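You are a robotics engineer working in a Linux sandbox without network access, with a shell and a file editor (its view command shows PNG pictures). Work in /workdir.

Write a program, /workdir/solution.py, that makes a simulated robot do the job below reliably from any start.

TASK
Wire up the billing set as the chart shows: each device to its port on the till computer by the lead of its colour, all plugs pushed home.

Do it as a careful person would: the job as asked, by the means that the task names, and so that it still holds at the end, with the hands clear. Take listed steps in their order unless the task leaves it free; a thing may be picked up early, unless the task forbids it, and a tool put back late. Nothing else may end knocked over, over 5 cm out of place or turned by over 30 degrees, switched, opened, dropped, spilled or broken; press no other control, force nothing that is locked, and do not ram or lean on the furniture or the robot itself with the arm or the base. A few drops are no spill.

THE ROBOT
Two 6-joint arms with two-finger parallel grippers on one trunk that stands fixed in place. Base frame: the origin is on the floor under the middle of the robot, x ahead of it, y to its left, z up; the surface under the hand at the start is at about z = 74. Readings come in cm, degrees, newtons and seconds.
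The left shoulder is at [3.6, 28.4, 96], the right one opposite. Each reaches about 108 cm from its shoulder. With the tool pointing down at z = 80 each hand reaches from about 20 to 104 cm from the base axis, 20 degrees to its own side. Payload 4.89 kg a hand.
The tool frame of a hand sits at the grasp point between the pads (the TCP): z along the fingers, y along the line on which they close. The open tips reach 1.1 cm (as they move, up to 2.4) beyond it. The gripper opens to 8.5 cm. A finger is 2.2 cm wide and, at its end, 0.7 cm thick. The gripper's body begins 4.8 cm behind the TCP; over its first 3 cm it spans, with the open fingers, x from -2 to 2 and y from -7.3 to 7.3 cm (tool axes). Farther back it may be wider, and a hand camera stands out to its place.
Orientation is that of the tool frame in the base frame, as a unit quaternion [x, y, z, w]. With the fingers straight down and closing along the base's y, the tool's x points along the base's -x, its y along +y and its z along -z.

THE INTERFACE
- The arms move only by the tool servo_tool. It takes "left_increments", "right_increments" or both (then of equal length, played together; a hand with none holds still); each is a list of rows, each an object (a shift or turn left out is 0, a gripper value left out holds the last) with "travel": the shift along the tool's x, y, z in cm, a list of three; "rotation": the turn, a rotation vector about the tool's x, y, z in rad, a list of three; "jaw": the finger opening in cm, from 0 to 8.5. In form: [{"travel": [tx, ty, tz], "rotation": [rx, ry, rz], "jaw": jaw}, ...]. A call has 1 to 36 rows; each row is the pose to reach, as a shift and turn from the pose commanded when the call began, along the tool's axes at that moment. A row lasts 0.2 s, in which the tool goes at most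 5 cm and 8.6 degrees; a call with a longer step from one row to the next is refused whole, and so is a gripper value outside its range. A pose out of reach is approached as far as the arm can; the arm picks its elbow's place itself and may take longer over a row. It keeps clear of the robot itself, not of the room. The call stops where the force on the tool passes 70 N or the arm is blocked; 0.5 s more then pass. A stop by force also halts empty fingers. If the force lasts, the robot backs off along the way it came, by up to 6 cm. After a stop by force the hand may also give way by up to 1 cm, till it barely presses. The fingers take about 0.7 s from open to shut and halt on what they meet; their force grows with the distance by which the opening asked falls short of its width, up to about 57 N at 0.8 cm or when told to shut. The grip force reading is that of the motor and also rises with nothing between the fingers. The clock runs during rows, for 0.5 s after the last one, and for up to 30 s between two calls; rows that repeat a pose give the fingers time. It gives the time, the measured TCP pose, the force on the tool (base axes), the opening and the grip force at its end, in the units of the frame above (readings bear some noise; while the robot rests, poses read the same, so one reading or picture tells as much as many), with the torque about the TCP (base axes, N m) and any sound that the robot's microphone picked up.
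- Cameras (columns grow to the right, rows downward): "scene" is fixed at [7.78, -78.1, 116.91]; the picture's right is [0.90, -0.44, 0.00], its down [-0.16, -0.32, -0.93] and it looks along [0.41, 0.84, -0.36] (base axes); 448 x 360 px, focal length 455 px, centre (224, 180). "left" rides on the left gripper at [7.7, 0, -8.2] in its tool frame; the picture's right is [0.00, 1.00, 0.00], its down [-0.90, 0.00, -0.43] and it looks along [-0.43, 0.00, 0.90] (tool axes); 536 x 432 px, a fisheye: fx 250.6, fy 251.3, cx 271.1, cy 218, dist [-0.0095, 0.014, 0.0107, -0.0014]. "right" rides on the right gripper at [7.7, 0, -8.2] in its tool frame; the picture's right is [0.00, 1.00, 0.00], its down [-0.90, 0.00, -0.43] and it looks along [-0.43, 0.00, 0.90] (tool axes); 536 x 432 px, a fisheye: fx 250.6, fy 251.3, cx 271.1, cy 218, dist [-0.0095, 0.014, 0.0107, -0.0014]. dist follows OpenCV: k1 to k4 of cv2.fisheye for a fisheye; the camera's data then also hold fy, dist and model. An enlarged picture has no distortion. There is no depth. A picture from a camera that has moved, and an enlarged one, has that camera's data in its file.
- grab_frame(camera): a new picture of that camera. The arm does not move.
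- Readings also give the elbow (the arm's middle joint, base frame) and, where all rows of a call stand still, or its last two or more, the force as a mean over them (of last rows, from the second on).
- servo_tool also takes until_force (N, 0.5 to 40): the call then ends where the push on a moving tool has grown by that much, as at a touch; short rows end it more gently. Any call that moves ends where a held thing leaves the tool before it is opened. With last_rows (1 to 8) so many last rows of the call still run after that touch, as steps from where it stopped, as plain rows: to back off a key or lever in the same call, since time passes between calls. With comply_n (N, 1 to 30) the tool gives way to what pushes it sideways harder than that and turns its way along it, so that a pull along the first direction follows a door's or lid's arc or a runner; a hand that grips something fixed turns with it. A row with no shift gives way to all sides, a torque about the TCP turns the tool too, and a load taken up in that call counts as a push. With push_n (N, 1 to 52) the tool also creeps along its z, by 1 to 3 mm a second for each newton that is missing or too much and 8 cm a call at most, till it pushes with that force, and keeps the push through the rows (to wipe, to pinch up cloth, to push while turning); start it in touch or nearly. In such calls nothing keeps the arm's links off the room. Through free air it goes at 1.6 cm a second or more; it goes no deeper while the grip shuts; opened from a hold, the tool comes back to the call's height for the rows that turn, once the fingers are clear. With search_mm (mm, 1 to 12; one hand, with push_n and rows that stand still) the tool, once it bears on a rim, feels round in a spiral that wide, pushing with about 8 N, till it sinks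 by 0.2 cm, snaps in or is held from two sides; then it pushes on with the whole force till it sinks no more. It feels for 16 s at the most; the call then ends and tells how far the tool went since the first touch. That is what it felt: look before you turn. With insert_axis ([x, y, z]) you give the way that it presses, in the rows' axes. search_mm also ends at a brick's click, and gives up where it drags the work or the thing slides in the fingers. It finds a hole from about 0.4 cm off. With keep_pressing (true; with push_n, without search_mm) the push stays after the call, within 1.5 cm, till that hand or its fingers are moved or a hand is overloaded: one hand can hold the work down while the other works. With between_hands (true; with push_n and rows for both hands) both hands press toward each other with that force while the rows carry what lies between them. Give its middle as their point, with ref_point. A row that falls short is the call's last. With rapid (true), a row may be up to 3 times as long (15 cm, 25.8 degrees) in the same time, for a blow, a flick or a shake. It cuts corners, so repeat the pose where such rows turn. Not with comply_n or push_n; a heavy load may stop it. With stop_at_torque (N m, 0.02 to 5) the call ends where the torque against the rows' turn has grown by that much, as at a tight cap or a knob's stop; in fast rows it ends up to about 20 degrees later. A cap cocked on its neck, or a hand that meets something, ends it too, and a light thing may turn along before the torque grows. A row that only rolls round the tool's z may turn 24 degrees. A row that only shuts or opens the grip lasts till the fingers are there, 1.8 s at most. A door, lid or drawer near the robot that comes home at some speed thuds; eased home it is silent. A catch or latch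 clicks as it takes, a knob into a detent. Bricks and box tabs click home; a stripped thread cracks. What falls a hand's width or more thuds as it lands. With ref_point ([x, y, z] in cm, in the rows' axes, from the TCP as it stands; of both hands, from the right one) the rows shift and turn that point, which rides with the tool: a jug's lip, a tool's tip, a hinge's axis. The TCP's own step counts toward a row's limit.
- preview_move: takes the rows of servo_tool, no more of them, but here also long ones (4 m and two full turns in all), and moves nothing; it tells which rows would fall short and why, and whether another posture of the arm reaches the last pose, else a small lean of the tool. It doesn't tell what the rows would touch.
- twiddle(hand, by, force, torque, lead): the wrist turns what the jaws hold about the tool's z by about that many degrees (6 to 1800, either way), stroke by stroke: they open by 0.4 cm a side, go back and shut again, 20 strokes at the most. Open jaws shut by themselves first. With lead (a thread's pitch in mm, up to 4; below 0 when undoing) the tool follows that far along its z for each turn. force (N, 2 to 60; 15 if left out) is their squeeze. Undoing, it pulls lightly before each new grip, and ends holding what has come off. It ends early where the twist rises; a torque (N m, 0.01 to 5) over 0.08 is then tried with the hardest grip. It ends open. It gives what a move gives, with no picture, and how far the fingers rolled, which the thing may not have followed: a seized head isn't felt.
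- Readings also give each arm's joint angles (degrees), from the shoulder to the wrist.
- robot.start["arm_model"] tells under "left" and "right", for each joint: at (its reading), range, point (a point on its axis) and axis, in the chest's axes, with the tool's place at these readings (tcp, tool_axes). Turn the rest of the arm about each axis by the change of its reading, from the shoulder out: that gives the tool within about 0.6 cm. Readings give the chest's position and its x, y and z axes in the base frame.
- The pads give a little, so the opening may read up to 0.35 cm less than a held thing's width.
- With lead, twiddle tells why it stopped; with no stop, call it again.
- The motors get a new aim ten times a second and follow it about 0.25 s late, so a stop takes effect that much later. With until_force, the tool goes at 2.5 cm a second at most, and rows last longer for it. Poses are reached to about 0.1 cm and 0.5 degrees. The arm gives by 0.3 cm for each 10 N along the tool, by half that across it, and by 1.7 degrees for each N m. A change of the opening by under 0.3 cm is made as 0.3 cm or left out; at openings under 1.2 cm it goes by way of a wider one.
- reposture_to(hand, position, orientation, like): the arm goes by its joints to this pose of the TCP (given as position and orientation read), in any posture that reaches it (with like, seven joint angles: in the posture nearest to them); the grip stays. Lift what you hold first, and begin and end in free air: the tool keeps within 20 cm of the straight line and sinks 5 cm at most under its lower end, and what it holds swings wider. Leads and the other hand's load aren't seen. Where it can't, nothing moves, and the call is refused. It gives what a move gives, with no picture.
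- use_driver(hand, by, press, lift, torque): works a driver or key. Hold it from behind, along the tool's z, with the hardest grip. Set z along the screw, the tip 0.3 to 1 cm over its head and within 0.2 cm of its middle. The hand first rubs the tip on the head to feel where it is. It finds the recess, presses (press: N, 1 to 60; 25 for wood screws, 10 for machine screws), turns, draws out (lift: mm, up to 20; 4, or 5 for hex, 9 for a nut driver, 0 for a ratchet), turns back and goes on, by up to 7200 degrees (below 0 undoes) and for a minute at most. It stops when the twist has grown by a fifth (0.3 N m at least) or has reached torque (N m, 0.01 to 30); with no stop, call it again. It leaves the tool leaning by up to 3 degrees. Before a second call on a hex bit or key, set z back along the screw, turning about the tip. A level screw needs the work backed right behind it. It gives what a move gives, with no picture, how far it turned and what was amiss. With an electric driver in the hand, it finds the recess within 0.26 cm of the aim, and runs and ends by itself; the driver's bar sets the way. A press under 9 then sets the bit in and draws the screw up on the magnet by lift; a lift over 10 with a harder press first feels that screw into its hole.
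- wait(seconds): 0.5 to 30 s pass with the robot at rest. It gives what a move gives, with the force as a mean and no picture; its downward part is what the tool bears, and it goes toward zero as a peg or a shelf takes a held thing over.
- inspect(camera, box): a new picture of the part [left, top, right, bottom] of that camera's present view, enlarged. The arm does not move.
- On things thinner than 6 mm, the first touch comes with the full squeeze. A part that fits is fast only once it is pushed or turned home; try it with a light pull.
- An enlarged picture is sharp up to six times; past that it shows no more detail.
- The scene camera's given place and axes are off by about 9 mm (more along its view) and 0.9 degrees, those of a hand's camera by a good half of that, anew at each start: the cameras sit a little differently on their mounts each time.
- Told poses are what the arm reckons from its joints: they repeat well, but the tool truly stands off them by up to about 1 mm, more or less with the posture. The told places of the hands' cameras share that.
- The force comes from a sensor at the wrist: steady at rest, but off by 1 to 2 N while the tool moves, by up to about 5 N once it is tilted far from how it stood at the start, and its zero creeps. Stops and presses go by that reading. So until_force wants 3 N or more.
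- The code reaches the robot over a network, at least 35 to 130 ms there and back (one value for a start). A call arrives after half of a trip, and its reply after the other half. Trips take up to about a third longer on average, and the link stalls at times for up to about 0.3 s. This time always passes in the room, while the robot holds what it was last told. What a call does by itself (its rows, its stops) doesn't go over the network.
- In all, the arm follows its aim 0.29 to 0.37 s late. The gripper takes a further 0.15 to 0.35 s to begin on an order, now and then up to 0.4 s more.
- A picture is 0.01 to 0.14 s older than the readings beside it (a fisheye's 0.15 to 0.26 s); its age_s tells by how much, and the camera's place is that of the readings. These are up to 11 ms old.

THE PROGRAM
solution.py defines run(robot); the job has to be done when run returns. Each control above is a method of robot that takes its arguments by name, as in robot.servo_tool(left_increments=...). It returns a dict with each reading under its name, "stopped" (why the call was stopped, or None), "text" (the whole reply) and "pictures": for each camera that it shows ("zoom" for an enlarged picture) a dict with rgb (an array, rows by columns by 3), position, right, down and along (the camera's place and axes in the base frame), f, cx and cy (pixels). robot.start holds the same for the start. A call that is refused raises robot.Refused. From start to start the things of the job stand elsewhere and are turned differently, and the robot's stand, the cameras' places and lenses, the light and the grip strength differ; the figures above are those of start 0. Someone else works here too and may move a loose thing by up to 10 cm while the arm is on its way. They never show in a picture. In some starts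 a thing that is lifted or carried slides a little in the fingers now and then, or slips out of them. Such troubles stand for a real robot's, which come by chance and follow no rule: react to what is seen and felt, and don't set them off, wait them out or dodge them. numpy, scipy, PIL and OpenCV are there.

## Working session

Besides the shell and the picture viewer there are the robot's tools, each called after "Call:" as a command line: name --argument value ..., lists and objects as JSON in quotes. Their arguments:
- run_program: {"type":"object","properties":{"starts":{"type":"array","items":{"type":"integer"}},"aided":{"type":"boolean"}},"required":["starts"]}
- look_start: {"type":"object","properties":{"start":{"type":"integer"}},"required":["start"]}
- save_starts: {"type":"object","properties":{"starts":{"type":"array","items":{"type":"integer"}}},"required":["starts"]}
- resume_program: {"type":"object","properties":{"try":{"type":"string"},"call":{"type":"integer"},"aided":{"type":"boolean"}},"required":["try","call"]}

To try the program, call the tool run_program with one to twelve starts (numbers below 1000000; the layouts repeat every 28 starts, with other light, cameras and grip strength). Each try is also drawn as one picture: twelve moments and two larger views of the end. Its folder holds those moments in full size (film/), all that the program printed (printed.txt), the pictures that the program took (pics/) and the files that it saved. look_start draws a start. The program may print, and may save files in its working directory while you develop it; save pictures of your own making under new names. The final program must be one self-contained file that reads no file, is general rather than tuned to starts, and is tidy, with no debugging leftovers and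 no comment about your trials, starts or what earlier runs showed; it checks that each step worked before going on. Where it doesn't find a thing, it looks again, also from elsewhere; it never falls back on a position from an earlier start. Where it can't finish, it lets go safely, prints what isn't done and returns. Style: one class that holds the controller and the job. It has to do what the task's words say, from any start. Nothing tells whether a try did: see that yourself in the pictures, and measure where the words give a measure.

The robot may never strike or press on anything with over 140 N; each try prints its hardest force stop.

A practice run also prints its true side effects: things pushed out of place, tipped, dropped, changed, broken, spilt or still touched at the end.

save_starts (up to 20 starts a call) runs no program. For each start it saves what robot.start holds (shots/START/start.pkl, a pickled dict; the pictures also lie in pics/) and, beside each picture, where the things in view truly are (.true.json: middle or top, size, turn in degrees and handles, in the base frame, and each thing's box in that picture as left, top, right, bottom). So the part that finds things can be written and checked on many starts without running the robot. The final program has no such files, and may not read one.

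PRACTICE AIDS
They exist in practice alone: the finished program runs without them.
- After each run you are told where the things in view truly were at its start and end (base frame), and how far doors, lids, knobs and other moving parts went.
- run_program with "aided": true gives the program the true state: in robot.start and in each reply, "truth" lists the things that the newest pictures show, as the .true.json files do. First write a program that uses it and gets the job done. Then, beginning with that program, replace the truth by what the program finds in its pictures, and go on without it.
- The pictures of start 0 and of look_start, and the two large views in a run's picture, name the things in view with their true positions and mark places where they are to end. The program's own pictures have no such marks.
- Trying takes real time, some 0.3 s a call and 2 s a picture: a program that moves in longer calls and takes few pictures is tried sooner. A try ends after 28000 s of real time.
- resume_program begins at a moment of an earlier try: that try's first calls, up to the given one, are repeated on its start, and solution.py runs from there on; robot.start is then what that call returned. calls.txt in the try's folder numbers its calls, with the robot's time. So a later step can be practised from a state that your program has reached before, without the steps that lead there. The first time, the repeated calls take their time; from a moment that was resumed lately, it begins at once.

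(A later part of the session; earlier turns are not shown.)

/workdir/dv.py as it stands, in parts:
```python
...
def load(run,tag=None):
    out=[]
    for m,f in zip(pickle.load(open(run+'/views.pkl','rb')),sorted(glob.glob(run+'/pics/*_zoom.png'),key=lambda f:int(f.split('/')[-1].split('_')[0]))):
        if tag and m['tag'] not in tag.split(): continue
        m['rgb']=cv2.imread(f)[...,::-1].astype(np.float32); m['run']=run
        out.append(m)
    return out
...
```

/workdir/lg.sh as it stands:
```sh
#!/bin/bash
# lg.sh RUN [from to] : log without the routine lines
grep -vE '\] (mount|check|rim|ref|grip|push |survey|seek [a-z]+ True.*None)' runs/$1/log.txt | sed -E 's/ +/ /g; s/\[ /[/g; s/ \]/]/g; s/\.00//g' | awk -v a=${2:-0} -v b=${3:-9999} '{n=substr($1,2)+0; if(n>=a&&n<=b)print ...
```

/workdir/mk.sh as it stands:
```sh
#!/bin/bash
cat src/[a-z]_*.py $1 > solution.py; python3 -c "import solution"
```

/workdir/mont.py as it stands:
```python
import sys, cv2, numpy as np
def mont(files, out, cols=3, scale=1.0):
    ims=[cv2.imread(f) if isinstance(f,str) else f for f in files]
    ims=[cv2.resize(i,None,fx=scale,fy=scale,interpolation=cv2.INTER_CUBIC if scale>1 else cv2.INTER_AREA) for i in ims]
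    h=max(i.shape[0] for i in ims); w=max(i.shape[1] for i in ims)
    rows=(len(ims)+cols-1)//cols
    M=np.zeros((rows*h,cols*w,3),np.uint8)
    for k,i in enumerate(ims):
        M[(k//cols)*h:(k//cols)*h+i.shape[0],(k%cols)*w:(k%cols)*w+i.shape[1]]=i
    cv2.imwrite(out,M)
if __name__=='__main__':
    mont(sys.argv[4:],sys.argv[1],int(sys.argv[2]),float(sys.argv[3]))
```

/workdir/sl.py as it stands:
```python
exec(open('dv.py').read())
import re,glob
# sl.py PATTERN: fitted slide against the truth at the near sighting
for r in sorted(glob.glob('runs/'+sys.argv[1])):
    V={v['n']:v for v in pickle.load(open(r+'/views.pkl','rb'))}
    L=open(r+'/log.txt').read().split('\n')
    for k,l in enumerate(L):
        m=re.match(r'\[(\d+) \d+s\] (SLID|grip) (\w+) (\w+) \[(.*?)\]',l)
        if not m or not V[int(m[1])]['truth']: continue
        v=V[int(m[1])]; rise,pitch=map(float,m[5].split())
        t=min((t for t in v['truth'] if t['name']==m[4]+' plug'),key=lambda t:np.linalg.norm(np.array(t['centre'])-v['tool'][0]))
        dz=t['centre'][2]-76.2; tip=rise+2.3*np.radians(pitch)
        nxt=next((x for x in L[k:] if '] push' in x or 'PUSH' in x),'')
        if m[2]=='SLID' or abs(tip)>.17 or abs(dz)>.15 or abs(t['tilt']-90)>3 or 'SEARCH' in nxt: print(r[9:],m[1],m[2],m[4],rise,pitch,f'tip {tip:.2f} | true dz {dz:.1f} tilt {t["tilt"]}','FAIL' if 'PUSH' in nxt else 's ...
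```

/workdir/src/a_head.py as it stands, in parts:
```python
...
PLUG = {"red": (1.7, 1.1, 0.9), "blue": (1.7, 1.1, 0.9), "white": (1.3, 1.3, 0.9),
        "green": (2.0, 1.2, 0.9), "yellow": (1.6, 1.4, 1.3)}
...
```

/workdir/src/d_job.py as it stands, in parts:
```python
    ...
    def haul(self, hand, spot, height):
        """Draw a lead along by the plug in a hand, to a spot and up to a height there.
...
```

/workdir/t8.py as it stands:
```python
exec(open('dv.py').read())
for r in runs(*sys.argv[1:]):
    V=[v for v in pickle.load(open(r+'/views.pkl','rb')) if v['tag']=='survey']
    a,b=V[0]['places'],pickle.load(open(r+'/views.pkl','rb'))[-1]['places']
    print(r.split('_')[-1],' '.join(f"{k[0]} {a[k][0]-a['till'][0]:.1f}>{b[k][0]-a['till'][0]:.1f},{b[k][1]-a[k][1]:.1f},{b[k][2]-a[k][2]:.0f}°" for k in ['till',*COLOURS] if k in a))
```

Call:
run_program --starts '[88,90,98,101,95,86,92,97,107,102,99,103]' --aided true

```text
start 88: the program ran to its end; ended at 527 s after 373 calls; force stops 0; side effects: none; picture: runs/027_start88/film.png
truly, at the start (base frame, cm): blue lead middle [47.6, 15.5, 74.4]; blue plug middle [37.6, 35.1, 74.5], turned -148.0 degrees; blue plug middle [55.2, -5.2, 74.5], turned 19.0 degrees; red lead middle [33.2, -3.9, 74.3]; red plug middle [31.0, 18.1, 74.5], turned 10.0 degrees; red plug middle [34.2, -26.0, 74.5], turned -179.0 degrees; green lead middle [43.6, 7.5, 74.5]; green plug middle [49.8, 28.2, 74.6], turned -5.0 degrees; green plug middle [29.9, -8.7, 74.6], turned 113.0 degrees; yellow lead middle [34.1, 9.4, 74.4]; yellow plug middle [34.4, 31.6, 74.7], turned -1.0 degrees; yellow plug middle [35.2, -12.9, 74.8], turned -175.0 degrees; white lead middle [38.8, -1.4, 74.3]; white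 plug middle [37.9, 20.8, 74.6], turned 2.0 degrees; white plug middle [39.7, -23.4, 74.6], turned -178.0 degrees; slotted upright middle [58.5, 45.8, 86.2], turned -90.0 degrees
truly, at the end (base frame, cm): blue lead middle [44.8, 20.6, 75.1]; blue plug middle [54.8, 33.4, 76.1], turned 91.0 degrees; blue plug middle [55.1, 9.2, 76.2], turned 90.0 degrees; red lead middle [45.3, 18.8, 75.1]; red plug middle [58.1, 20.9, 76.2], turned -90.0 degrees; red plug middle [55.1, 13.2, 76.2], turned -90.0 degrees; green lead middle [45.4, -5.6, 74.9]; green plug middle [55.1, 1.2, 76.2], turned -90.0 degrees; green plug middle [58.1, -9.9, 76.2], turned -89.0 degrees; yellow lead middle [44.3, -11.1, 74.9]; yellow plug middle [55.2, -2.8, 76.2], turned -90.0 degrees; yellow plug middle [56.3, -18.4, 76.2], turned -90.0 degrees; white lead middle [46.9, -10.7, 75.4]; white plug middle [55.1, 5.2, 76.2], turned -89.0 degrees; white plug middle [55.6, -26.0, 76.2], turned -89.0 degrees; back panel middle [46.7, 50.3, 79.4], turned -90.0 degrees

start 90: the program ran to its end; ended at 566 s after 388 calls; force stops 0; side effects: none; picture: runs/027_start90/film.png
truly, at the start (base frame, cm): blue lead middle [44.5, 4.8, 74.3]; blue plug middle [40.6, 26.5, 74.5], turned 9.0 degrees; blue plug middle [48.2, -16.9, 74.5], turned -171.0 degrees; red lead middle [27.3, -6.8, 74.3]; red plug middle [27.0, 15.3, 74.5], turned 1.0 degrees; red plug middle [27.8, -28.9, 74.5], turned -179.0 degrees; green lead middle [44.1, -1.3, 74.4]; green plug middle [45.5, 20.2, 74.6], turned 12.0 degrees; green plug middle [42.2, -22.7, 74.6], turned -170.0 degrees; yellow lead middle [32.3, 7.5, 74.3]; yellow plug middle [34.5, 29.7, 74.7], turned -6.0 degrees; yellow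 plug middle [30.1, -14.7, 74.7], turned 174.0 degrees; white lead middle [44.6, -5.6, 74.3]; white plug middle [40.9, 16.3, 74.6], turned 9.0 degrees; white plug middle [47.7, -27.5, 74.6], turned -171.0 degrees; slotted upright middle [53.5, 40.8, 86.2], turned -90.0 degrees
truly, at the end (base frame, cm): blue lead middle [42.6, 12.1, 74.9]; blue plug middle [48.7, 28.3, 76.2], turned -91.0 degrees; blue plug middle [50.1, 4.3, 76.2], turned -89.0 degrees; red lead middle [40.3, 13.9, 75.0]; red plug middle [53.0, 15.8, 76.2], turned -91.0 degrees; red plug middle [50.1, 8.4, 76.2], turned -90.0 degrees; green lead middle [40.4, -10.7, 75.0]; green plug middle [50.0, -3.6, 76.2], turned -92.0 degrees; green plug middle [53.1, -14.9, 76.2], turned -89.0 degrees; yellow lead middle [39.4, -16.4, 75.1]; yellow plug middle [50.3, -7.7, 76.2], turned -90.0 degrees; yellow plug middle [51.3, -23.4, 76.2], turned -90.0 degrees; white lead middle [43.6, -14.2, 74.8]; white plug middle [50.0, 0.3, 76.2], turned -90.0 degrees; white plug middle [50.4, -31.9, 76.2], turned -91.0 degrees; slotted upright middle [53.5, 40.8, 86.2], turned -90.0 degrees

start 98: the program ran to its end; ended at 491 s after 362 calls; force stops 0; side effects: none; picture: runs/027_start98/film.png
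truly, at the start (base frame, cm): blue lead middle [44.2, 9.6, 74.3]; blue plug middle [42.0, 30.8, 74.5], turned -12.0 degrees; blue plug middle [50.8, -11.3, 74.5], turned -165.0 degrees; red lead middle [26.5, -4.9, 74.3]; red plug middle [26.6, 17.2, 74.5], turned 0.0 degrees; red plug middle [26.6, -26.9, 74.5], turned 180.0 degrees; green lead middle [42.7, -8.2, 74.3]; green plug middle [47.1, 13.4, 74.6], turned -17.0 degrees; green plug middle [40.4, -30.2, 74.6], turned 174.0 degrees; yellow lead middle [33.0, 8.6, 74.3]; yellow plug middle [36.6, 30.6, 74.7], turned -9.0 degrees; yellow plug middle [29.4, -13.4, 74.7], turned 171.0 degrees; white lead middle [41.3, -2.8, 74.4]; white plug middle [37.5, 18.9, 74.6], turned 13.0 degrees; white plug middle [47.0, -24.0, 74.6], turned -159.0 degrees; price display middle [59.2, -14.9, 83.0], turned -90.0 degrees
truly, at the end (base frame, cm): blue lead middle [39.9, 17.1, 74.9]; blue plug middle [49.6, 28.3, 76.2], turned -88.0 degrees; blue plug middle [50.1, 4.2, 76.2], turned -90.0 degrees; red lead middle [40.3, 13.6, 75.1]; red plug middle [53.0, 15.9, 76.2], turned -90.0 degrees; red plug middle [50.1, 8.2, 76.2], turned -90.0 degrees; green lead middle [40.3, -10.7, 75.0]; green plug middle [50.1, -3.8, 76.2], turned -91.0 degrees; green plug middle [53.0, -14.9, 76.2], turned -89.0 degrees; yellow lead middle [39.2, -16.4, 75.1]; yellow plug middle [50.3, -7.8, 76.2], turned -90.0 degrees; yellow plug middle [51.1, -23.5, 76.2], turned -90.0 degrees; white lead middle [42.1, -15.8, 74.9]; white plug middle [50.1, 0.2, 76.2], turned -90.0 degrees; white plug middle [50.6, -31.4, 76.2], turned -91.0 degrees; slotted upright middle [53.5, 40.8, 86.2], turned -90.0 degrees

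start 101: the program ran to its end; ended at 1003 s after 648 calls; force stops 0; side effects: none; picture: runs/027_start101/film.png
truly, at the start (base frame, cm): blue lead middle [52.6, 11.7, 74.3]; blue plug middle [52.5, 33.8, 74.5], turned 0.0 degrees; blue plug middle [52.7, -10.4, 74.5], turned -180.0 degrees; red lead middle [32.3, 7.8, 74.3]; red plug middle [34.4, 29.8, 74.6], turned -10.0 degrees; red plug middle [31.6, -14.3, 74.5], turned 177.0 degrees; green lead middle [46.6, 2.7, 74.3]; green plug middle [49.1, 24.6, 74.6], turned -7.0 degrees; green plug middle [44.2, -19.2, 74.6], turned 176.0 degrees; yellow lead middle [33.4, 15.9, 74.3]; yellow plug middle [32.6, 38.2, 74.7], turned 1.0 degrees; yellow plug middle [33.9, -6.4, 74.7], turned -179.0 degrees; white lead middle [43.9, 11.2, 74.4]; white plug middle [41.5, 33.2, 74.6], turned 6.0 degrees; white plug middle [46.3, -10.7, 74.7], turned -175.0 degrees; slotted upright middle [58.5, 50.8, 86.2], turned -90.0 degrees
truly, at the end (base frame, cm): blue lead middle [49.0, 21.9, 75.1]; blue plug middle [54.7, 38.3, 76.2], turned -90.0 degrees; blue plug middle [55.1, 13.9, 76.3], turned -90.0 degrees; red lead middle [45.4, 23.7, 75.0]; red plug middle [58.1, 25.9, 76.2], turned -92.0 degrees; red plug middle [55.1, 17.8, 76.2], turned -89.0 degrees; green lead middle [45.4, 0.8, 75.1]; green plug middle [54.9, 6.0, 76.2], turned -95.0 degrees; green plug middle [58.1, -4.9, 76.2], turned -89.0 degrees; yellow lead middle [44.2, -6.3, 75.0]; yellow plug middle [54.9, 1.9, 76.2], turned -93.0 degrees; yellow plug middle [56.3, -13.4, 76.2], turned -90.0 degrees; white lead middle [47.1, -4.7, 74.9]; white plug middle [55.1, 9.9, 76.2], turned -91.0 degrees; white plug middle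 [54.7, -21.3, 76.2], turned -92.0 degrees; back panel middle [46.7, 55.3, 79.4], turned -90.0 degrees

start 95: the program ran to its end; ended at 556 s after 379 calls; force stops 0; side effects: none; picture: runs/027_start95/film.png
truly, at the start (base frame, cm): blue lead middle [51.6, 17.7, 74.3]; blue plug middle [54.2, 39.3, 74.5], turned -3.0 degrees; blue plug middle [42.4, -1.4, 74.6], turned 136.0 degrees; red lead middle [39.5, 6.5, 74.3]; red plug middle [38.0, 28.4, 74.5], turned 0.0 degrees; red plug middle [40.9, -15.4, 74.5], turned 179.0 degrees; green lead middle [52.6, 3.1, 74.4]; green plug middle [54.5, 24.9, 74.6], turned -12.0 degrees; green plug middle [52.6, -19.0, 74.6], turned 178.0 degrees; yellow lead middle [42.1, 14.2, 74.4]; yellow plug middle [45.0, 36.2, 74.7], turned -8.0 degrees; yellow plug middle [38.3, -7.7, 74.7], turned 174.0 degrees; white lead middle [51.2, 9.4, 74.3]; white plug middle [50.8, 31.5, 74.6], turned -1.0 degrees; white plug middle [47.2, -11.1, 74.7], turned 142.0 degrees; slotted upright middle [63.5, 50.8, 86.2], turned -90.0 degrees
truly, at the end (base frame, cm): blue lead middle [52.7, 22.3, 75.0]; blue plug middle [59.7, 38.7, 76.2], turned -91.0 degrees; blue plug middle [60.0, 14.1, 76.2], turned -85.0 degrees; red lead middle [50.3, 24.2, 75.0]; red plug middle [63.0, 26.4, 76.2], turned -92.0 degrees; red plug middle [60.1, 18.3, 76.2], turned -90.0 degrees; green lead middle [51.3, 3.8, 74.9]; green plug middle [60.1, 6.2, 76.2], turned -89.0 degrees; green plug middle [63.1, -4.9, 76.2], turned -91.0 degrees; yellow lead middle [48.4, -6.2, 75.0]; yellow plug middle [60.2, 2.3, 76.2], turned -90.0 degrees; yellow plug middle [59.6, -13.8, 76.2], turned -90.0 degrees; white lead middle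 [53.9, -3.8, 75.1]; white plug middle [60.1, 10.3, 76.2], turned -90.0 degrees; white plug middle [60.6, -21.7, 76.2], turned -93.0 degrees; price fence middle [38.0, 55.3, 76.1], turned -90.0 degrees

start 86: the program ran to its end; ended at 491 s after 346 calls; force stops 0; side effects: none; picture: runs/027_start86/film.png
truly, at the start (base frame, cm): blue lead middle [50.8, 13.8, 74.3]; blue plug middle [48.1, 35.8, 74.5], turned 7.0 degrees; blue plug middle [53.5, -8.1, 74.5], turned -173.0 degrees; red lead middle [31.9, -0.9, 74.3]; red plug middle [30.8, 21.2, 74.5], turned 3.0 degrees; red plug middle [33.2, -22.9, 74.5], turned -177.0 degrees; green lead middle [50.8, 3.7, 74.3]; green plug middle [47.9, 25.6, 74.6], turned 8.0 degrees; green plug middle [54.1, -18.2, 74.6], turned -171.0 degrees; yellow lead middle [36.4, 11.6, 74.3]; yellow plug middle [37.0, 33.9, 74.7], turned -2.0 degrees; yellow plug middle [35.8, -10.7, 74.7], turned 179.0 degrees; white lead middle [42.5, -2.6, 74.3]; white plug middle [38.6, 19.2, 74.6], turned 10.0 degrees; white plug middle [46.4, -24.3, 74.6], turned -170.0 degrees; slotted upright middle [58.5, 45.8, 86.2], turned -90.0 degrees
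truly, at the end (base frame, cm): blue lead middle [45.1, 20.0, 74.9]; blue plug middle [54.8, 33.3, 76.2], turned -90.0 degrees; blue plug middle [55.1, 9.0, 76.2], turned -88.0 degrees; red lead middle [45.3, 18.8, 75.1]; red plug middle [58.1, 20.9, 76.2], turned -92.0 degrees; red plug middle [55.1, 13.1, 76.2], turned -90.0 degrees; green lead middle [47.5, 0.0, 75.0]; green plug middle [55.1, 1.1, 76.2], turned -91.0 degrees; green plug middle [58.1, -9.8, 76.2], turned -92.0 degrees; yellow lead middle [44.4, -11.6, 75.0]; yellow plug middle [55.3, -2.9, 76.2], turned -90.0 degrees; yellow plug middle [56.3, -18.4, 76.2], turned -90.0 degrees; white lead middle [47.0, -10.8, 75.1]; white plug middle [55.1, 5.1, 76.2], turned -89.0 degrees; white plug middle [55.5, -26.4, 76.2], turned -90.0 degrees; back panel middle [46.7, 50.3, 79.4], turned -90.0 degrees

start 92: the program ran to its end; ended at 535 s after 372 calls; force stops 0; side effects: none; picture: runs/027_start92/film.png
truly, at the start (base frame, cm): blue lead middle [47.9, -1.9, 74.3]; blue plug middle [45.7, 20.0, 74.5], turned 6.0 degrees; blue plug middle [51.3, -23.7, 74.6], turned -172.0 degrees; red lead middle [33.4, -10.8, 74.3]; red plug middle [30.6, 11.1, 74.5], turned 8.0 degrees; red plug middle [36.4, -32.7, 74.5], turned -172.0 degrees; green lead middle [50.1, -13.2, 74.3]; green plug middle [53.4, 8.6, 74.6], turned -8.0 degrees; green plug middle [47.9, -35.2, 74.6], turned 177.0 degrees; yellow lead middle [48.1, -2.7, 74.4]; yellow plug middle [52.7, 18.8, 74.7], turned -3.0 degrees; yellow plug middle [44.7, -24.4, 74.7], turned -177.0 degrees; white lead middle [39.4, -10.9, 74.3]; white plug middle [37.9, 11.2, 74.6], turned 4.0 degrees; white plug middle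 [40.7, -32.9, 74.6], turned -176.0 degrees; slotted upright middle [58.5, 35.8, 86.2], turned -90.0 degrees
truly, at the end (base frame, cm): blue lead middle [44.7, 11.6, 74.8]; blue plug middle [54.8, 23.3, 76.2], turned -90.0 degrees; blue plug middle [55.0, -0.8, 76.2], turned -92.0 degrees; red lead middle [45.3, 8.6, 75.1]; red plug middle [58.1, 10.8, 76.2], turned -91.0 degrees; red plug middle [55.1, 3.1, 76.2], turned -90.0 degrees; green lead middle [45.3, -15.6, 75.0]; green plug middle [55.1, -8.9, 76.2], turned -90.0 degrees; green plug middle [58.1, -19.9, 76.2], turned -89.0 degrees; yellow lead middle [44.3, -20.8, 74.9]; yellow plug middle [55.3, -12.9, 76.2], turned -90.0 degrees; yellow plug middle [56.3, -28.4, 76.2], turned -90.0 degrees; white lead middle [46.9, -20.8, 75.4]; white plug middle [55.1, -4.9, 76.2], turned -90.0 degrees; white plug middle [55.6, -36.4, 76.2], turned -90.0 degrees; back panel middle [46.7, 40.3, 79.4], turned -90.0 degrees

start 97: the program ran to its end; ended at 500 s after 355 calls; force stops 0; side effects: none; picture: runs/027_start97/film.png
truly, at the start (base frame, cm): blue lead middle [53.3, 9.8, 74.4]; blue plug middle [48.1, 31.3, 74.5], turned 13.0 degrees; blue plug middle [57.0, -11.9, 74.5], turned -175.0 degrees; red lead middle [35.0, 3.6, 74.3]; red plug middle [34.6, 25.7, 74.5], turned 1.0 degrees; red plug middle [35.5, -18.5, 74.5], turned -179.0 degrees; green lead middle [51.8, -1.1, 74.3]; green plug middle [53.7, 21.0, 74.9], turned -4.0 degrees; green plug middle [50.2, -23.1, 74.6], turned 174.0 degrees; yellow lead middle [40.0, -2.6, 74.3]; yellow plug middle [41.2, 19.7, 74.7], turned -3.0 degrees; yellow plug middle [38.9, -24.9, 74.7], turned 177.0 degrees; white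 lead middle [50.5, 11.1, 74.3]; white plug middle [57.0, 32.1, 74.6], turned -16.0 degrees; white plug middle [45.1, -10.2, 74.6], turned 167.0 degrees; slotted upright middle [63.5, 45.8, 86.2], turned -90.0 degrees
truly, at the end (base frame, cm): blue lead middle [52.6, 16.8, 74.9]; blue plug middle [59.3, 33.1, 76.2], turned -86.0 degrees; blue plug middle [60.1, 9.2, 76.2], turned -90.0 degrees; red lead middle [50.4, 18.8, 75.0]; red plug middle [63.1, 20.7, 76.2], turned -92.0 degrees; red plug middle [60.1, 13.2, 76.2], turned -90.0 degrees; green lead middle [50.5, -5.8, 74.7]; green plug middle [60.1, 1.2, 76.2], turned -90.0 degrees; green plug middle [63.1, -9.9, 76.2], turned -89.0 degrees; yellow lead middle [49.3, -11.8, 75.1]; yellow plug middle [60.3, -2.8, 76.2], turned -90.0 degrees; yellow plug middle [61.2, -18.9, 76.2], turned -88.0 degrees; white lead middle [53.2, -9.0, 75.2]; white plug middle [60.1, 5.2, 76.2], turned -90.0 degrees; white plug middle [60.6, -26.3, 76.2], turned -93.0 degrees; price fence middle [38.0, 50.3, 76.1], turned -90.0 degrees

start 107: the program ran to its end; ended at 460 s after 337 calls; force stops 0; side effects: none; picture: runs/027_start107/film.png
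truly, at the start (base frame, cm): blue lead middle [45.5, 8.2, 74.3]; blue plug middle [44.2, 30.3, 74.5], turned 3.0 degrees; blue plug middle [46.9, -13.9, 74.5], turned -177.0 degrees; red lead middle [29.8, -3.7, 74.3]; red plug middle [27.8, 18.4, 74.5], turned 5.0 degrees; red plug middle [31.9, -25.6, 74.5], turned -175.0 degrees; green lead middle [44.1, -5.4, 74.3]; green plug middle [47.4, 16.4, 74.6], turned -15.0 degrees; green plug middle [43.3, -27.5, 74.6], turned 180.0 degrees; yellow lead middle [35.2, 4.4, 74.3]; yellow plug middle [37.6, 26.6, 74.7], turned -6.0 degrees; yellow plug middle [32.8, -17.7, 74.7], turned 174.0 degrees; white lead middle [37.4, -5.8, 74.3]; white plug middle [37.8, 16.4, 74.6], turned -3.0 degrees; white plug middle [37.9, -27.9, 74.6], turned -178.0 degrees; price display middle [59.2, -14.9, 83.0], turned -90.0 degrees
truly, at the end (base frame, cm): blue lead middle [43.7, 11.2, 75.6]; blue plug middle [48.7, 28.3, 76.2], turned -88.0 degrees; blue plug middle [50.0, 4.3, 76.1], turned -88.0 degrees; red lead middle [40.2, 13.6, 75.1]; red plug middle [53.1, 15.8, 76.2], turned -91.0 degrees; red plug middle [50.0, 8.4, 76.1], turned -90.0 degrees; green lead middle [40.4, -10.5, 74.8]; green plug middle [50.1, -3.6, 76.2], turned -91.0 degrees; green plug middle [53.1, -14.9, 76.2], turned -90.0 degrees; yellow lead middle [39.3, -16.3, 75.1]; yellow plug middle [50.3, -7.6, 76.2], turned -90.0 degrees; yellow plug middle [51.3, -23.4, 76.2], turned -90.0 degrees; white lead middle [42.4, -15.4, 75.2]; white plug middle [50.1, 0.4, 76.2], turned -90.0 degrees; white plug middle [50.5, -31.9, 76.2], turned -92.0 degrees; slotted upright middle [53.5, 40.8, 86.2], turned -90.0 degrees

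start 102: the program ran to its end; ended at 464 s after 342 calls; force stops 0; side effects: none; picture: runs/027_start102/film.png
truly, at the start (base frame, cm): blue lead middle [53.1, -2.6, 74.3]; blue plug middle [50.9, 19.3, 74.5], turned 16.0 degrees; blue plug middle [53.8, -24.7, 74.5], turned -176.0 degrees; red lead middle [34.1, -11.4, 74.3]; red plug middle [33.6, 10.7, 74.5], turned 1.0 degrees; red plug middle [34.7, -33.4, 74.5], turned -179.0 degrees; green lead middle [51.0, -11.7, 74.3]; green plug middle [49.9, 10.4, 74.6], turned 6.0 degrees; green plug middle [51.4, -33.8, 74.6], turned -179.0 degrees; yellow lead middle [36.0, 1.2, 74.3]; yellow plug middle [34.3, 23.4, 74.7], turned 4.0 degrees; yellow plug middle [37.7, -21.1, 74.7], turned -176.0 degrees; white lead middle [41.6, -10.5, 74.3]; white plug middle [40.7, 11.7, 74.6], turned 2.0 degrees; white plug middle [42.4, -32.6, 74.6], turned -178.0 degrees; power supply middle [62.9, -36.4, 76.4], turned -90.0 degrees
truly, at the end (base frame, cm): blue lead middle [45.1, 9.5, 74.9]; blue plug middle [54.6, 23.3, 76.1], turned -87.0 degrees; blue plug middle [55.1, -0.6, 76.1], turned -89.0 degrees; red lead middle [45.3, 8.9, 75.1]; red plug middle [58.1, 10.8, 76.1], turned -91.0 degrees; red plug middle [55.1, 3.5, 76.2], turned -90.0 degrees; green lead middle [47.1, -10.6, 74.9]; green plug middle [55.1, -8.4, 76.2], turned -93.0 degrees; green plug middle [58.1, -19.9, 76.2], turned -91.0 degrees; yellow lead middle [44.4, -21.3, 75.0]; yellow plug middle [55.3, -12.5, 76.2], turned -92.0 degrees; yellow plug middle [56.3, -28.6, 76.2], turned -90.0 degrees; white lead middle [47.0, -20.5, 75.1]; white plug middle [55.0, -4.5, 76.2], turned -90.0 degrees; white plug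 middle [55.5, -36.4, 76.2], turned -91.0 degrees; back panel middle [46.7, 40.3, 79.4], turned -90.0 degrees

start 99: the program ran to its end; ended at 454 s after 331 calls; force stops 0; side effects: none; picture: runs/027_start99/film.png
truly, at the start (base frame, cm): blue lead middle [56.5, 3.1, 74.3]; blue plug middle [57.0, 25.2, 74.5], turned -1.0 degrees; blue plug middle [56.1, -19.0, 74.5], turned 179.0 degrees; red lead middle [35.4, -9.9, 74.3]; red plug middle [35.6, 12.2, 74.5], turned 0.0 degrees; red plug middle [35.4, -32.0, 74.5], turned 180.0 degrees; green lead middle [52.3, -8.0, 74.3]; green plug middle [54.4, 14.0, 74.6], turned -5.0 degrees; green plug middle [50.4, -30.0, 74.6], turned 175.0 degrees; yellow lead middle [45.4, -0.1, 74.3]; yellow plug middle [48.0, 21.8, 74.7], turned 1.0 degrees; yellow plug middle [42.5, -22.0, 74.7], turned 178.0 degrees; white lead middle [44.9, -12.6, 74.4]; white plug middle [45.4, 9.4, 74.7], turned 0.0 degrees; white plug middle [43.4, -34.7, 74.6], turned 178.0 degrees; slotted upright middle [63.5, 35.8, 86.2], turned -90.0 degrees
truly, at the end (base frame, cm): blue lead middle [50.1, 9.7, 74.9]; blue plug middle [59.3, 23.4, 76.2], turned -93.0 degrees; blue plug middle [60.1, -0.8, 76.2], turned -89.0 degrees; red lead middle [50.3, 8.8, 75.1]; red plug middle [63.1, 10.8, 76.2], turned -91.0 degrees; red plug middle [60.1, 3.2, 76.2], turned -90.0 degrees; green lead middle [52.3, -10.6, 75.0]; green plug middle [60.1, -8.8, 76.2], turned -91.0 degrees; green plug middle [63.1, -19.9, 76.2], turned -90.0 degrees; yellow lead middle [49.4, -21.6, 75.0]; yellow plug middle [60.3, -12.9, 76.2], turned -90.0 degrees; yellow plug middle [61.3, -28.5, 76.2], turned -88.0 degrees; white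 lead middle [52.1, -20.8, 75.1]; white plug middle [60.1, -4.9, 76.2], turned -90.0 degrees; white plug middle [60.6, -36.4, 76.2], turned -89.0 degrees; price fence middle [38.0, 40.3, 76.1], turned -90.0 degrees

start 103: the program ran to its end; ended at 550 s after 384 calls; force stops 0; side effects: none; picture: runs/027_start103/film.png
truly, at the start (base frame, cm): blue lead middle [46.4, -5.6, 74.3]; blue plug middle [44.1, 16.4, 74.5], turned 6.0 degrees; blue plug middle [48.6, -27.6, 74.5], turned -174.0 degrees; red lead middle [25.7, -9.6, 74.3]; red plug middle [26.9, 12.5, 74.5], turned -3.0 degrees; red plug middle [24.6, -31.6, 74.5], turned 177.0 degrees; green lead middle [42.6, -15.0, 74.3]; green plug middle [43.3, 7.0, 74.6], turned -2.0 degrees; green plug middle [42.0, -37.2, 74.6], turned 178.0 degrees; yellow lead middle [33.9, -6.3, 74.3]; yellow plug middle [36.6, 15.8, 74.7], turned -7.0 degrees; yellow plug middle [31.2, -28.4, 74.7], turned 173.0 degrees; white lead middle [37.0, -16.2, 74.3]; white plug middle [36.4, 5.9, 74.6], turned 1.0 degrees; white plug middle [37.5, -38.3, 74.6], turned -179.0 degrees; bar code reader middle [56.8, 6.3, 80.7], turned -93.0 degrees
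truly, at the end (base frame, cm): blue lead middle [40.7, 4.2, 74.9]; blue plug middle [49.3, 19.1, 76.2], turned -91.0 degrees; blue plug middle [50.0, -5.9, 76.1], turned -85.0 degrees; red lead middle [40.3, 4.2, 75.1]; red plug middle [53.1, 6.3, 76.2], turned -93.0 degrees; red plug middle [50.1, -1.8, 76.2], turned -90.0 degrees; green lead middle [41.8, -16.1, 74.9]; green plug middle [50.1, -13.8, 76.2], turned -91.0 degrees; green plug middle [53.1, -24.9, 76.2], turned -90.0 degrees; yellow lead middle [39.3, -26.4, 75.0]; yellow plug middle [50.3, -17.8, 76.2], turned -90.0 degrees; yellow plug middle [51.2, -33.4, 76.2], turned -90.0 degrees; white lead middle [41.4, -25.8, 75.0]; white plug middle [50.1, -9.8, 76.2], turned -89.0 degrees; white plug middle [49.1, -41.5, 76.1], turned -88.0 degrees; slotted upright middle [53.5, 30.8, 86.2], turned -90.0 degrees
```

```bash
cd /workdir && rm -rf src_v6 && cp -r src src_v6 && python3 sq.py '027_*'; python3 t8.py '027_*' | cut -c1-200; python3 sl.py '027_*'; W=150 ./lg.sh 027_start101 150 700 | grep -v 'order\|look for'
```

```text
027:86(2) h . B h . Gvb2.6 h h . Wvb Y R =10
027:88(4) Tg/@28 h . B^g not@116 ? h ? h . not@147 ? h . Y slid@184 G Wvy R =10
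027:90(6) h . G h . Bvg slid@139 push@147 short:back_off@148 slid@152 lay@152 B . Wvbvg2.8 Y h . R =10
027:92(8) h . Y h . Bvy short:push@152 push@152 short:back_off@153 slid@157 short:push@175 h . Gvbvy Wvgvy R =10
027:95(11) h . G^b^w Tb@94 h . Bvg Wvg Y R =10
027:97(13) B miss@88 h . Gvb Tw~@163 Wvbvg2.8 Y R =10
027:98(14) W Gvw Tb~@129 Tb~@150 h . Bvg Y R =10
027:99(15) h . B Gvb2.6 h . Wvb Yvb R =10
027:101(17) Tb/@28 W B h h x not@184 x not@189 x not@194 x not@199 x not@204 lay@204 R Tg~@269 Tg/@291 Tg@313 short:tug@323 h . G slid@380 push@393 push@411 lay@416 G short:push@456 push@456 check@474 short:push@502 push@502 Y push@552 short:back_off@553 check@578 check@580 check@582 short:push@610 push@610 check@640 =10
027:102(18) Tb/@28 B Gvb2.6 h x Wvb Y R =10
027:103(19) h h h h . B Gvb2.6 h h h h . W Y h . R =10
027:107(23) G Tb~@81 Bvg Wvbvg2.8 Yvg R =10
start86 t 0.0>0.0,-0.1,0° r 3.0>3.1,-0.0,-0° b -0.0>-0.2,1.5,-3° w 0.5>0.6,-0.0,-1° g 2.9>3.1,-0.0,1° y 0.9>1.0,-0.0,0°
start88 t 0.0>0.2,0.0,0° r 3.0>3.0,0.1,-1° b -0.7>-0.2,1.7,-5° w -1.4>0.6,0.2,-1° g 2.9>3.0,-0.0,-0° y 0.9>1.1,-0.1,0°
start90 t 0.0>0.2,0.1,0° r 2.9>3.0,-0.0,0° b -3.2>-1.2,2.1,-7° w -0.2>0.4,0.9,-2° g 2.9>3.0,0.0,-1° y 0.9>1.0,0.0,-1°
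start92 t 0.0>0.7,-0.1,0° r 3.0>3.1,-0.0,-0° b 0.0>-0.2,1.5,-4° w -0.8>0.5,-0.1,0° g 3.0>3.0,-0.0,0° y 1.0>1.1,-0.0,0°
start95 t 0.0>0.1,0.1,0° r 1.0>3.0,0.0,-1° b -2.6>-0.3,1.3,-1° w -1.5>0.5,0.0,0° g 3.0>3.0,0.0,0° y -3.9>-0.6,0.0,0°
start97 t 0.0>-0.0,-0.0,0° r 2.7>3.2,-0.1,1° b -1.0>-0.6,1.5,-5° w 0.5>0.6,0.0,0° g 3.0>3.1,-0.0,-0° y -0.5>1.0,0.1,-0°
start98 t 0.0>-0.0,0.0,0° r 1.4>3.0,0.2,-2° b -2.5>-0.3,1.6,-6° w 0.5>0.6,-0.0,-1° g 3.0>3.1,0.0,0° y 1.0>1.0,-0.1,0°
start99 t 0.0>0.5,-0.0,0° r 2.9>3.0,-0.0,0° b -1.1>-0.8,2.0,-6° w -1.2>0.6,0.2,-1° g 3.0>3.1,0.0,-0° y 1.0>1.1,0.0,0°
start101 t 0.0>-0.0,-0.4,-1° r 3.0>3.1,0.0,-1° b -0.9>-0.2,2.2,-4° w -2.8>-0.1,-0.0,0° g 3.0>3.1,0.0,1° y 1.0>1.1,0.0,1°
start102 t 0.0>0.6,-0.1,0° r 3.6>3.7,-0.0,1° b -1.2>0.3,1.4,-5° w 1.3>1.4,0.0,0° g 3.8>3.9,0.0,0° y 1.9>1.9,0.1,0°
start103 t 0.0>0.5,-0.0,0° r 0.5>3.0,-0.3,3° b -0.8>-0.8,1.9,-5° w -4.2>-0.8,0.4,-1° g 2.9>3.0,0.0,0° y 0.9>1.0,0.0,0°
start107 t 0.0>0.1,0.2,0° r 2.9>3.0,-0.0,0° b -1.2>-1.3,0.7,2° w -1.2>0.6,-0.1,0° g 3.0>3.1,-0.0,-0° y 1.0>1.1,0.0,-0°
start101 380 SLID green 0.68 0.0 tip 0.68 | true dz 0.3 tilt 75 FAIL
start101 398 grip green -0.04 2.0 tip 0.04 | true dz -0.3 tilt 76 FAIL
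start101 416 grip green -0.07 2.0 tip 0.01 | true dz -0.3 tilt 76 FAIL
start101 444 grip green 0.08 -6.0 tip -0.16 | true dz 0.2 tilt 84 FAIL
start101 541 grip yellow 0.02 -2.0 tip -0.06 | true dz 0.0 tilt 90 FAIL
start102 288 grip red -0.07 4.0 tip 0.09 | true dz -0.1 tilt 94 
start107 300 grip red 0.02 4.0 tip 0.18 | true dz -0.1 tilt 98 
start86 72 grip blue 0.05 -2.0 tip -0.03 | true dz 0.1 tilt 84 
start88 184 SLID yellow 0.08 4.0 tip 0.24 | true dz 0.0 tilt 94 
start90 139 SLID blue 0.62 14.0 tip 1.18 | true dz 0.5 tilt 89 FAIL
start90 152 SLID blue 0.32 -22.0 tip -0.56 | true dz -0.3 tilt 76 
start92 140 grip blue 0.29 -8.0 tip -0.03 | true dz 0.4 tilt 79 FAIL
start92 157 SLID blue 0.2 0.0 tip 0.20 | true dz 0.5 tilt 86 search
start95 171 grip blue 0.11 -2.0 tip 0.03 | true dz 0.0 tilt 86 
[154 205s] seek blue True 0.94 [56.29 38.35 -3.45] 0.02 [56.46 38.61 1.2]
[158 209s] plan green 10.55 (right)
[169 224s] haul green right 9.49 [30.43 -20.73 -113.17] 27 [43.61 10.07 66.83]
[175 247s] haul green right 11.23 [48.43 -26.73 -91.1] 30 [49.03 4.27 88.9]
[181 268s] haul green right 20.90 None None [45.3 5.01 99.]
[184 273s] NOT SEEN CLOSE left green [45.3 5.01 99.]
[186 277s] haul green right 20.95 None None [45.3 5.01 99.]
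[189 281s] NOT SEEN CLOSE left green [45.3 5.01 99.]
[191 285s] haul green right 20.93 None None [45.6 4.97 87.]
[194 290s] NOT SEEN CLOSE left green [45.6 4.97 87.]
[196 293s] haul green right 20.87 None None [45.3 5.04 99.]
[199 298s] NOT SEEN CLOSE left green [45.3 5.04 99.]
[201 302s] haul green right 20.91 None None [45.6 4.97 87.]
[204 306s] NOT SEEN CLOSE left green [45.6 4.97 87.]
[204 306s] LAY DOWN green right [0.51 -0. -2.1 0.]
[216 329s] plan red 1.40 (left right)
[224 339s] grasp red () {left:(1.66 76.97) right:(1.66 76.75)}
[226 339s] lift red () 0
[267 396s] plan green 41.74 (left)
[269 401s] tug green 11.58 right [52.63 -12.93 42.51] 0.40 0 [49.13 -6.86 42.51]
[288 427s] plan green 45 (right)
[291 433s] tug green 30.90 left [43.77 5.61 117.] 2 1 [37.19 3.21 101.1]
[297 442s] grasp green () {left:(2.85 77.14)}
[310 459s] plan green 45 (left)
[313 468s] tug green 23.76 right [37.5 4.67 133.] 2 0 [31.94 36.19 99.13]
[323 494s] SHORT tug row 4 (right hand): the force on the tool changed by as much as {right:([-0. 0. -1.19] [0.2 -0.4 1.9])}
[333 507s] guess yellow [33.23 38.47 90.]
[333 507s] plan green 4.54 (right)
[344 523s] haul green right 3.72 [48.43 -5.73 -68.52] 21 [35.07 28.24 111.48]
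[349 539s] haul green right 0.81 None None [31.83 28.51 118.]
[355 549s] grasp green () {left:(2.08 76.99)}
[356 549s] lift green () 0
[380 587s] SLID left green [0.68 0.] 0.09
[393 616s] PUSH FAILED green till -1.0:-0 -0.5:-1 -0.0:-0 0.4:-0 0.5:8 0.6:16 0.6:20 0.6:29 0.6:34 0.6:43 SEARCH [0.65 -0.25 1.27] None None
[411 654s] PUSH FAILED green till -0.9:0 -0.5:-0 0.0:0 0.4:-0 0.6:9 0.6:15 0.6:23 0.6:29 0.6:37 0.7:43 SEARCH [0.68 0.46 0.19] None None
[416 660s] LAY DOWN green left [0.54 -0.11 -1.71 0.]
[428 676s] plan green 0.04 (left)
[437 687s] lift green () 0
[456 727s] SHORT push row 2 (left hand): it sank and bears again, or is held from two {left:([-0.57 -0.07 0.03] [-3.7 1.8 4.6])}
[456 727s] PUSH FAILED green till -1.0:-1 -0.6:6 -0.6:10 -0.5:15 -0.4:21 -0.3:26 -0.2:28 -0.1:36 -0.1:42 SEARCH [0.44 0.1 0.08] None stopped in row 2 
[457 728s] FORCE back_off ([9. 2.7 -1.4] [-0.1 0.2 0.4])
[458 730s] FORCE sight ([5.3 2. -6.3] [0. 0.4 0.4])
[459 730s] RIM green till 0.22 white [-0.26 0.52]
[460 732s] FORCE sight ([4.6 0.5 -8.4] [-0.2 0.5 0.5])
[461 732s] RIM green till 0.26 white [-0.68 0.74]
[466 740s] seek till True 2.97 [52.96 10.26 -5.49] 0.05 [56.51 10.27 -0.02]
[474 748s] CHECK green till [0.04 -0.04 0.] 0.68 0.01 0.47 0.57 0.35
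[478 759s] take seated green till 0.30 1.98
[502 794s] SHORT push row 2 (right hand): it sank and bears again, or is held from two {right:([-0.32 0.21 -0.24] [-3.5 1. -0.4])}
[502 794s] PUSH FAILED green till -0.2:10 0.1:10 0.3:10 0.6:10 0.9:10 1.1:11 1.4:10 1.6:10 1.8:9 2.1:9 2.3:10 2.5:11 2.8:10 3.2:9 3.4:9 3.4:16 3.4:22 
[508 800s] plan yellow 0 (left right)
[518 811s] lift yellow () 0
[552 875s] PUSH FAILED yellow till -1.3:-0 -1.0:3 -0.6:6 -0.6:15 -0.6:21 -0.6:26 -0.6:35 -0.6:42 SEARCH [-0.44 0.93 0.22] None None
[553 877s] SHORT back_off {left:([-0.44 -0.1 0.] [2.6 3.3 -8.3])}
[554 878s] FORCE sight ([1.6 3.7 -8.] [-0.3 0.8 0.8])
[555 878s] RIM yellow till 0.34 white [0.47 0.32]
[556 881s] FORCE sight ([3.3 3. -8.2] [-0.1 0.8 0.7])
[557 881s] RIM yellow till 0.56 white [-1. 0.55]
[562 888s] seek till True 3.46 [53.82 10.12 -7.08] 0.06 [57.15 9.85 -5.49]
[578 904s] CHECK yellow till [0.21 0.11 0.] 0.76 0.02 0.61 0.78 0.70
[580 906s] CHECK yellow till [-0.04 0.01 0.] 0.77 0.01 0.51 0.61 0.70
[582 908s] CHECK yellow till [0.04 -0.04 0.] 0.77 0.01 0.59 0.54 0.70
[586 920s] take seated yellow till 0.70 1.60
[610 963s] SHORT push row 2 (right hand): it sank and bears again, or is held from two {right:([-0.4 0.1 -0.09] [-4.3 -0.9 3.1])}
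[610 963s] PUSH FAILED yellow till -0.6:9 -0.3:8 0.0:8 0.2:9 0.4:8 0.7:9 1.0:9 1.3:7 1.5:10 1.7:11 1.9:11 2.2:10 2.4:11 2.6:12 2.8:11 3.0:13 3.1:19 3.
[624 978s] seek till True 4.04 [56.42 9.85 -0.78] 0.10 [57.36 9.79 -7.08]
[640 994s] CHECK yellow till [0.24 0.06 0.] 0.89 0.02 0.44 0.85 0.40
[648 1003s] END 10
```

```bash
cd /workdir && cat > ng.py <<'EOF'
exec(open('dv.py').read())
import re,glob
for r in sorted(sum((glob.glob('runs/'+p) for p in sys.argv[1:]),[])):
    V={v['n']:v for v in pickle.load(open(r+'/views.pkl','rb'))}
    L=open(r+'/log.txt').read().split('\n'); h=None
    for k,l in enumerate(L):
        if '] plan' in l: h=None
        m=re.search(r'\] haul.*\] (\d+) \[',l)
        if m: h=int(m[1])
        m=re.match(r'\[(\d+) \d+s\] ref (\w+) (\w+) \[(.*?)\]',l)
        if not m or not V[int(m[1])]['truth']: continue
        v=V[int(m[1])]; rise,pitch=map(float,m[4].split())
        t=min((t for t in v['truth'] if t['name']==m[3]+' plug'),key=lambda t:np.linalg.norm(np.array(t['centre'])-v['tool'][0]))
        dz=t['centre'][2]-74-PLUG[m[3]][1]/2
        if dz>1.2: continue
        nxt=next((x for x in L[k:] if re.search(rf'\] (SLID|grip) {m[2]} ',x)),None); later=''
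        if nxt:
            w=V[int(nxt.split()[0][1:])]; u=min((t for t in w['truth'] if t['name']==m[3]+' plug'),key=lambda t:np.linalg.norm(np.array(t['centre'])-w['tool'][0]))
            later=f"-> dz {u['centre'][2]-76.2:.1f} tilt {u['tilt']} fit {nxt[nxt.rindex('[')+1:nxt.rindex(']')]}"
        if abs(t['tilt']-90)>2 or abs(dz)>.15 or (h or 0)>=21 or (nxt and abs(u['tilt']-90)>3): print(r[5:8],r[14:],m[1],m[3],'h',h,f'ref {rise} {pitch} | dz {dz:.2f} tilt {t["tilt"]}',later)
EOF
python3 ng.py '024_*' '027_*'
```

```text
024 58 60 blue h 5 ref 0.5 -6.0 | dz 0.15 tilt 88 -> dz 0.2 tilt 88 fit 0.23 4.  
024 60 69 blue h 24 ref -0.07 0.0 | dz 0.05 tilt 90 -> dz 0.1 tilt 90 fit -0.04  0.  
024 60 525 green h None ref 0.2 -6.0 | dz 0.10 tilt 87 -> dz 0.1 tilt 87 fit  0.17 -2.  
024 60 669 green h None ref 0.2 -6.0 | dz 0.10 tilt 87 -> dz 0.1 tilt 87 fit  0.17 -2.  
024 61 258 yellow h 30 ref 0.05 -2.0 | dz 0.00 tilt 90 -> dz 0.0 tilt 90 fit 0.02 0.  
024 62 95 blue h None ref 0.17 -4.0 | dz 0.05 tilt 90 -> dz -1.4 tilt 80 fit  0.08 -2.  
024 62 257 yellow h 5 ref 0.29 0.0 | dz 0.10 tilt 94 -> dz 0.2 tilt 94 fit 0.08 4.  
024 64 96 blue h None ref 0.23 -4.0 | dz 0.05 tilt 90 -> dz -0.1 tilt 95 fit -0.13  4.  
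024 64 112 blue h 30 ref 0.71 -6.0 | dz 0.35 tilt 87 -> dz 0.3 tilt 87 fit  0.59 -2.  
024 64 177 green h 21 ref 0.23 -2.0 | dz -0.00 tilt 90 -> dz -0.1 tilt 90 fit -0.01  0.  
024 66 112 green h 24 ref 0.05 -2.0 | dz -0.00 tilt 90 -> dz -0.2 tilt 95 fit -0.13  4.  
024 69 170 green h 24 ref 0.41 -6.0 | dz -0.00 tilt 89 -> dz 0.0 tilt 93 fit 0.29 0.  
024 70 197 yellow h 21 ref 0.29 -4.0 | dz 0.00 tilt 90 -> dz 0.0 tilt 90 fit -0.04  0.  
024 70 295 blue h None ref 0.14 -2.0 | dz 0.05 tilt 90 -> dz -0.3 tilt 101 fit -0.13  8.  
027 101 356 green h 21 ref -0.79 38.0 | dz 0.40 tilt 75 -> dz 0.3 tilt 75 fit 0.68 0.  
027 101 437 green h None ref 0.02 -6.0 | dz 0.10 tilt 85 -> dz 0.2 tilt 84 fit  0.08 -6.  
027 102 181 white h 27 ref 0.2 -2.0 | dz 0.05 tilt 90 -> dz 0.0 tilt 92 fit 0.11 0.  
027 102 280 red h None ref 0.11 -2.0 | dz 0.05 tilt 90 -> dz -0.1 tilt 94 fit -0.07  4.  
027 103 64 blue h 21 ref 0.02 -2.0 | dz 0.05 tilt 90 -> dz 0.1 tilt 90 fit -0.04  0.  
027 103 196 white h 24 ref 0.05 0.0 | dz 0.05 tilt 90 -> dz 0.0 tilt 90 fit -0.1  2. 
027 107 277 red h None ref 0.2 -2.0 | dz 0.05 tilt 90 -> dz -0.1 tilt 98 fit 0.02 4.  
027 86 49 blue h 21 ref 0.2 -6.0 | dz 0.15 tilt 84 -> dz 0.1 tilt 84 fit  0.05 -2.  
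027 86 186 white h 24 ref 0.08 0.0 | dz 0.05 tilt 90 -> dz 0.0 tilt 90 fit  0.08 -2.  
027 88 70 blue h 21 ref 0.17 -2.0 | dz 0.05 tilt 90 -> dz 0.0 tilt 90 fit 0.11 0.  
027 88 161 yellow h 21 ref 0.26 -4.0 | dz 0.00 tilt 90 -> dz 0.0 tilt 94 fit 0.08 4.  
027 90 49 green h 21 ref 0.11 -2.0 | dz -0.00 tilt 90 -> dz 0.0 tilt 90 fit 0.08 0.  
027 90 112 blue h 30 ref 0.77 18.0 | dz 0.45 tilt 89 -> dz 0.5 tilt 89 fit  0.62 14.  
027 92 116 blue h 21 ref 0.38 -12.0 | dz 0.45 tilt 79 -> dz 0.4 tilt 79 fit  0.29 -8.  
027 95 49 green h 21 ref 0.05 -2.0 | dz -0.00 tilt 90 -> dz 0.0 tilt 90 fit  0.08 -2.  
027 95 122 blue h None ref 0.17 -6.0 | dz 0.05 tilt 86 -> dz 0.0 tilt 86 fit  0.11 -2.  
027 97 121 green h 21 ref -0.07 0.0 | dz -0.00 tilt 90 -> dz 0.0 tilt 90 fit  0.05 -2.  
027 98 193 blue h 30 ref -0.01 -2.0 | dz 0.05 tilt 90 -> dz 0.0 tilt 90 fit -0.01 -2.  
027 99 49 blue h 21 ref 0.14 -2.0 | dz 0.05 tilt 90 -> dz 0.0 tilt 90 fit 0.02 0.  
027 99 165 white h 21 ref 0.14 -2.0 | dz 0.05 tilt 90 -> dz 0.1 tilt 90 fit -0.01  0.  
```

```bash
cd /workdir && cat res.py; sed -n '452,458p;549,554p' runs/027_start101/calls.txt | cut -c1-260; grep -n "^\[\(456\|552\|502\|610\) .*PUSH" runs/027_start101/log.txt | cut -c1-420; grep "PUSH\|SEARCH" runs/027_start9[02]/log.txt | cut -c1-330
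```

```text
"""res.py RUN CALL BODY.py : build solution.py that resumes RUN at CALL with the state of the first view after it"""
import sys,pickle,base64,subprocess
run,call,body=sys.argv[1],int(sys.argv[2]),sys.argv[3]
V=pickle.load(open(f'runs/{run}/views.pkl','rb'))
v=next(v for v in V if v['n']>call)
st=dict(places=v['places'],counter=v['counter'],filled=v['filled'],setbacks=v['setbacks'],
  mount={h:[w for w in V if w['hand']==h][-1]['mount'] for h in('left','right')},
  shades={h:[w for w in V if w['hand']==h][-1]['shades'] for h in('left','right')},
  grips=v['grips'])
if 'state' in v: st.update(v['state'])
def plain(x):
    import numpy as np
    if isinstance(x,np.ndarray): return f'np.array({x.tolist()})'
    if isinstance(x,dict): return '{'+','.join(f'{k!r}:{plain(y)}' for k,y in x.items())+'}'
    if isinstance(x,np.floating): return repr(float(x))
    return repr(x)
open('/tmp/extra.py','w').write(f'''
STATE={plain(st)}
def resumed(robot):
    start=dict(robot.start); start['pictures']={{h:robot.grab_frame(camera=h)['pictures'][h] for h in HANDS}}
    class R:
        def __getattr__(s,n): return getattr(robot,n)
    r=R(); r.start=start
    w=Dev(r); w.__dict__.update(STATE); return w
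'''+open(body).read())
subprocess.run(['./mk.sh','/tmp/extra.py'])
452 707.4 s servo_tool
453 708.5 s servo_tool
454 709.6 s servo_tool
455 710.8 s servo_tool
456 726.7 s servo_tool
457 728.4 s servo_tool
458 730.1 s servo_tool
549 856.8 s servo_tool
550 858.1 s servo_tool
551 859.2 s servo_tool
552 875.1 s servo_tool
553 876.6 s servo_tool
554 878.5 s servo_tool
135:[456 727s] PUSH FAILED green till -1.0:-1 -0.6:6 -0.6:10 -0.5:15 -0.4:21 -0.3:26 -0.2:28 -0.1:36 -0.1:42 SEARCH [0.44 0.1  0.08] None stopped in row 2 (left hand): it sank and bears again, or is held from two sides; the commanded pose is now the measured one
148:[502 794s] PUSH FAILED green till -0.2:10 0.1:10 0.3:10 0.6:10 0.9:10 1.1:11 1.4:10 1.6:10 1.8:9 2.1:9 2.3:10 2.5:11 2.8:10 3.2:9 3.4:9 3.4:16 3.4:22 3.4:27 3.5:35 3.5:40 SEARCH [ 3.84 -0.08  0.26] None stopped in row 2 (right hand): it sank and bears again, or is held from two sides; the commanded pose is now the measured one
162:[552 875s] PUSH FAILED yellow till -1.3:-0 -1.0:3 -0.6:6 -0.6:15 -0.6:21 -0.6:26 -0.6:35 -0.6:42 SEARCH [-0.44  0.93  0.22] None None
181:[610 963s] PUSH FAILED yellow till -0.6:9 -0.3:8 0.0:8 0.2:9 0.4:8 0.7:9 1.0:9 1.3:7 1.5:10 1.7:11 1.9:11 2.2:10 2.4:11 2.6:12 2.8:11 3.0:13 3.1:19 3.1:26 3.1:32 3.2:40 SEARCH [ 3.56 -0.07  0.16] None stopped in row 2 (right hand): it sank and bears again, or is held from two sides; the commanded pose is now the measured one
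runs/027_start90/log.txt:[147 244s] PUSH FAILED blue till -1.5:14 -1.5:19 -1.5:28 -1.5:33 -1.4:41 SEARCH [-1.42  0.54  0.35] None None
runs/027_start92/log.txt:[152 229s] PUSH FAILED blue till -0.9:-0 -0.6:4 -0.5:12 -0.3:17 -0.3:23 -0.3:29 -0.3:35 -0.1:38 -0.1:44 SEARCH [0.3  0.05 0.22] None stopped in row 2 (right hand): it sank and bears again, or is held from two sides; the commanded pose is now the measured one
runs/027_start92/log.txt:[175 263s] push blue till -1.1:1 -0.8:7 -0.6:8 -0.4:9 -0.1:9 0.1:7 0.3:8 0.6:10 0.8:11 0.9:16 1.0:21 1.0:26 1.2:28 1.2:34 1.2:42 SEARCH [ 1.47  0.15 -0.03] snap stopped in row 2 (right hand): it sank and bears again, or is held from two sides; the commanded pose is now the measured one
```

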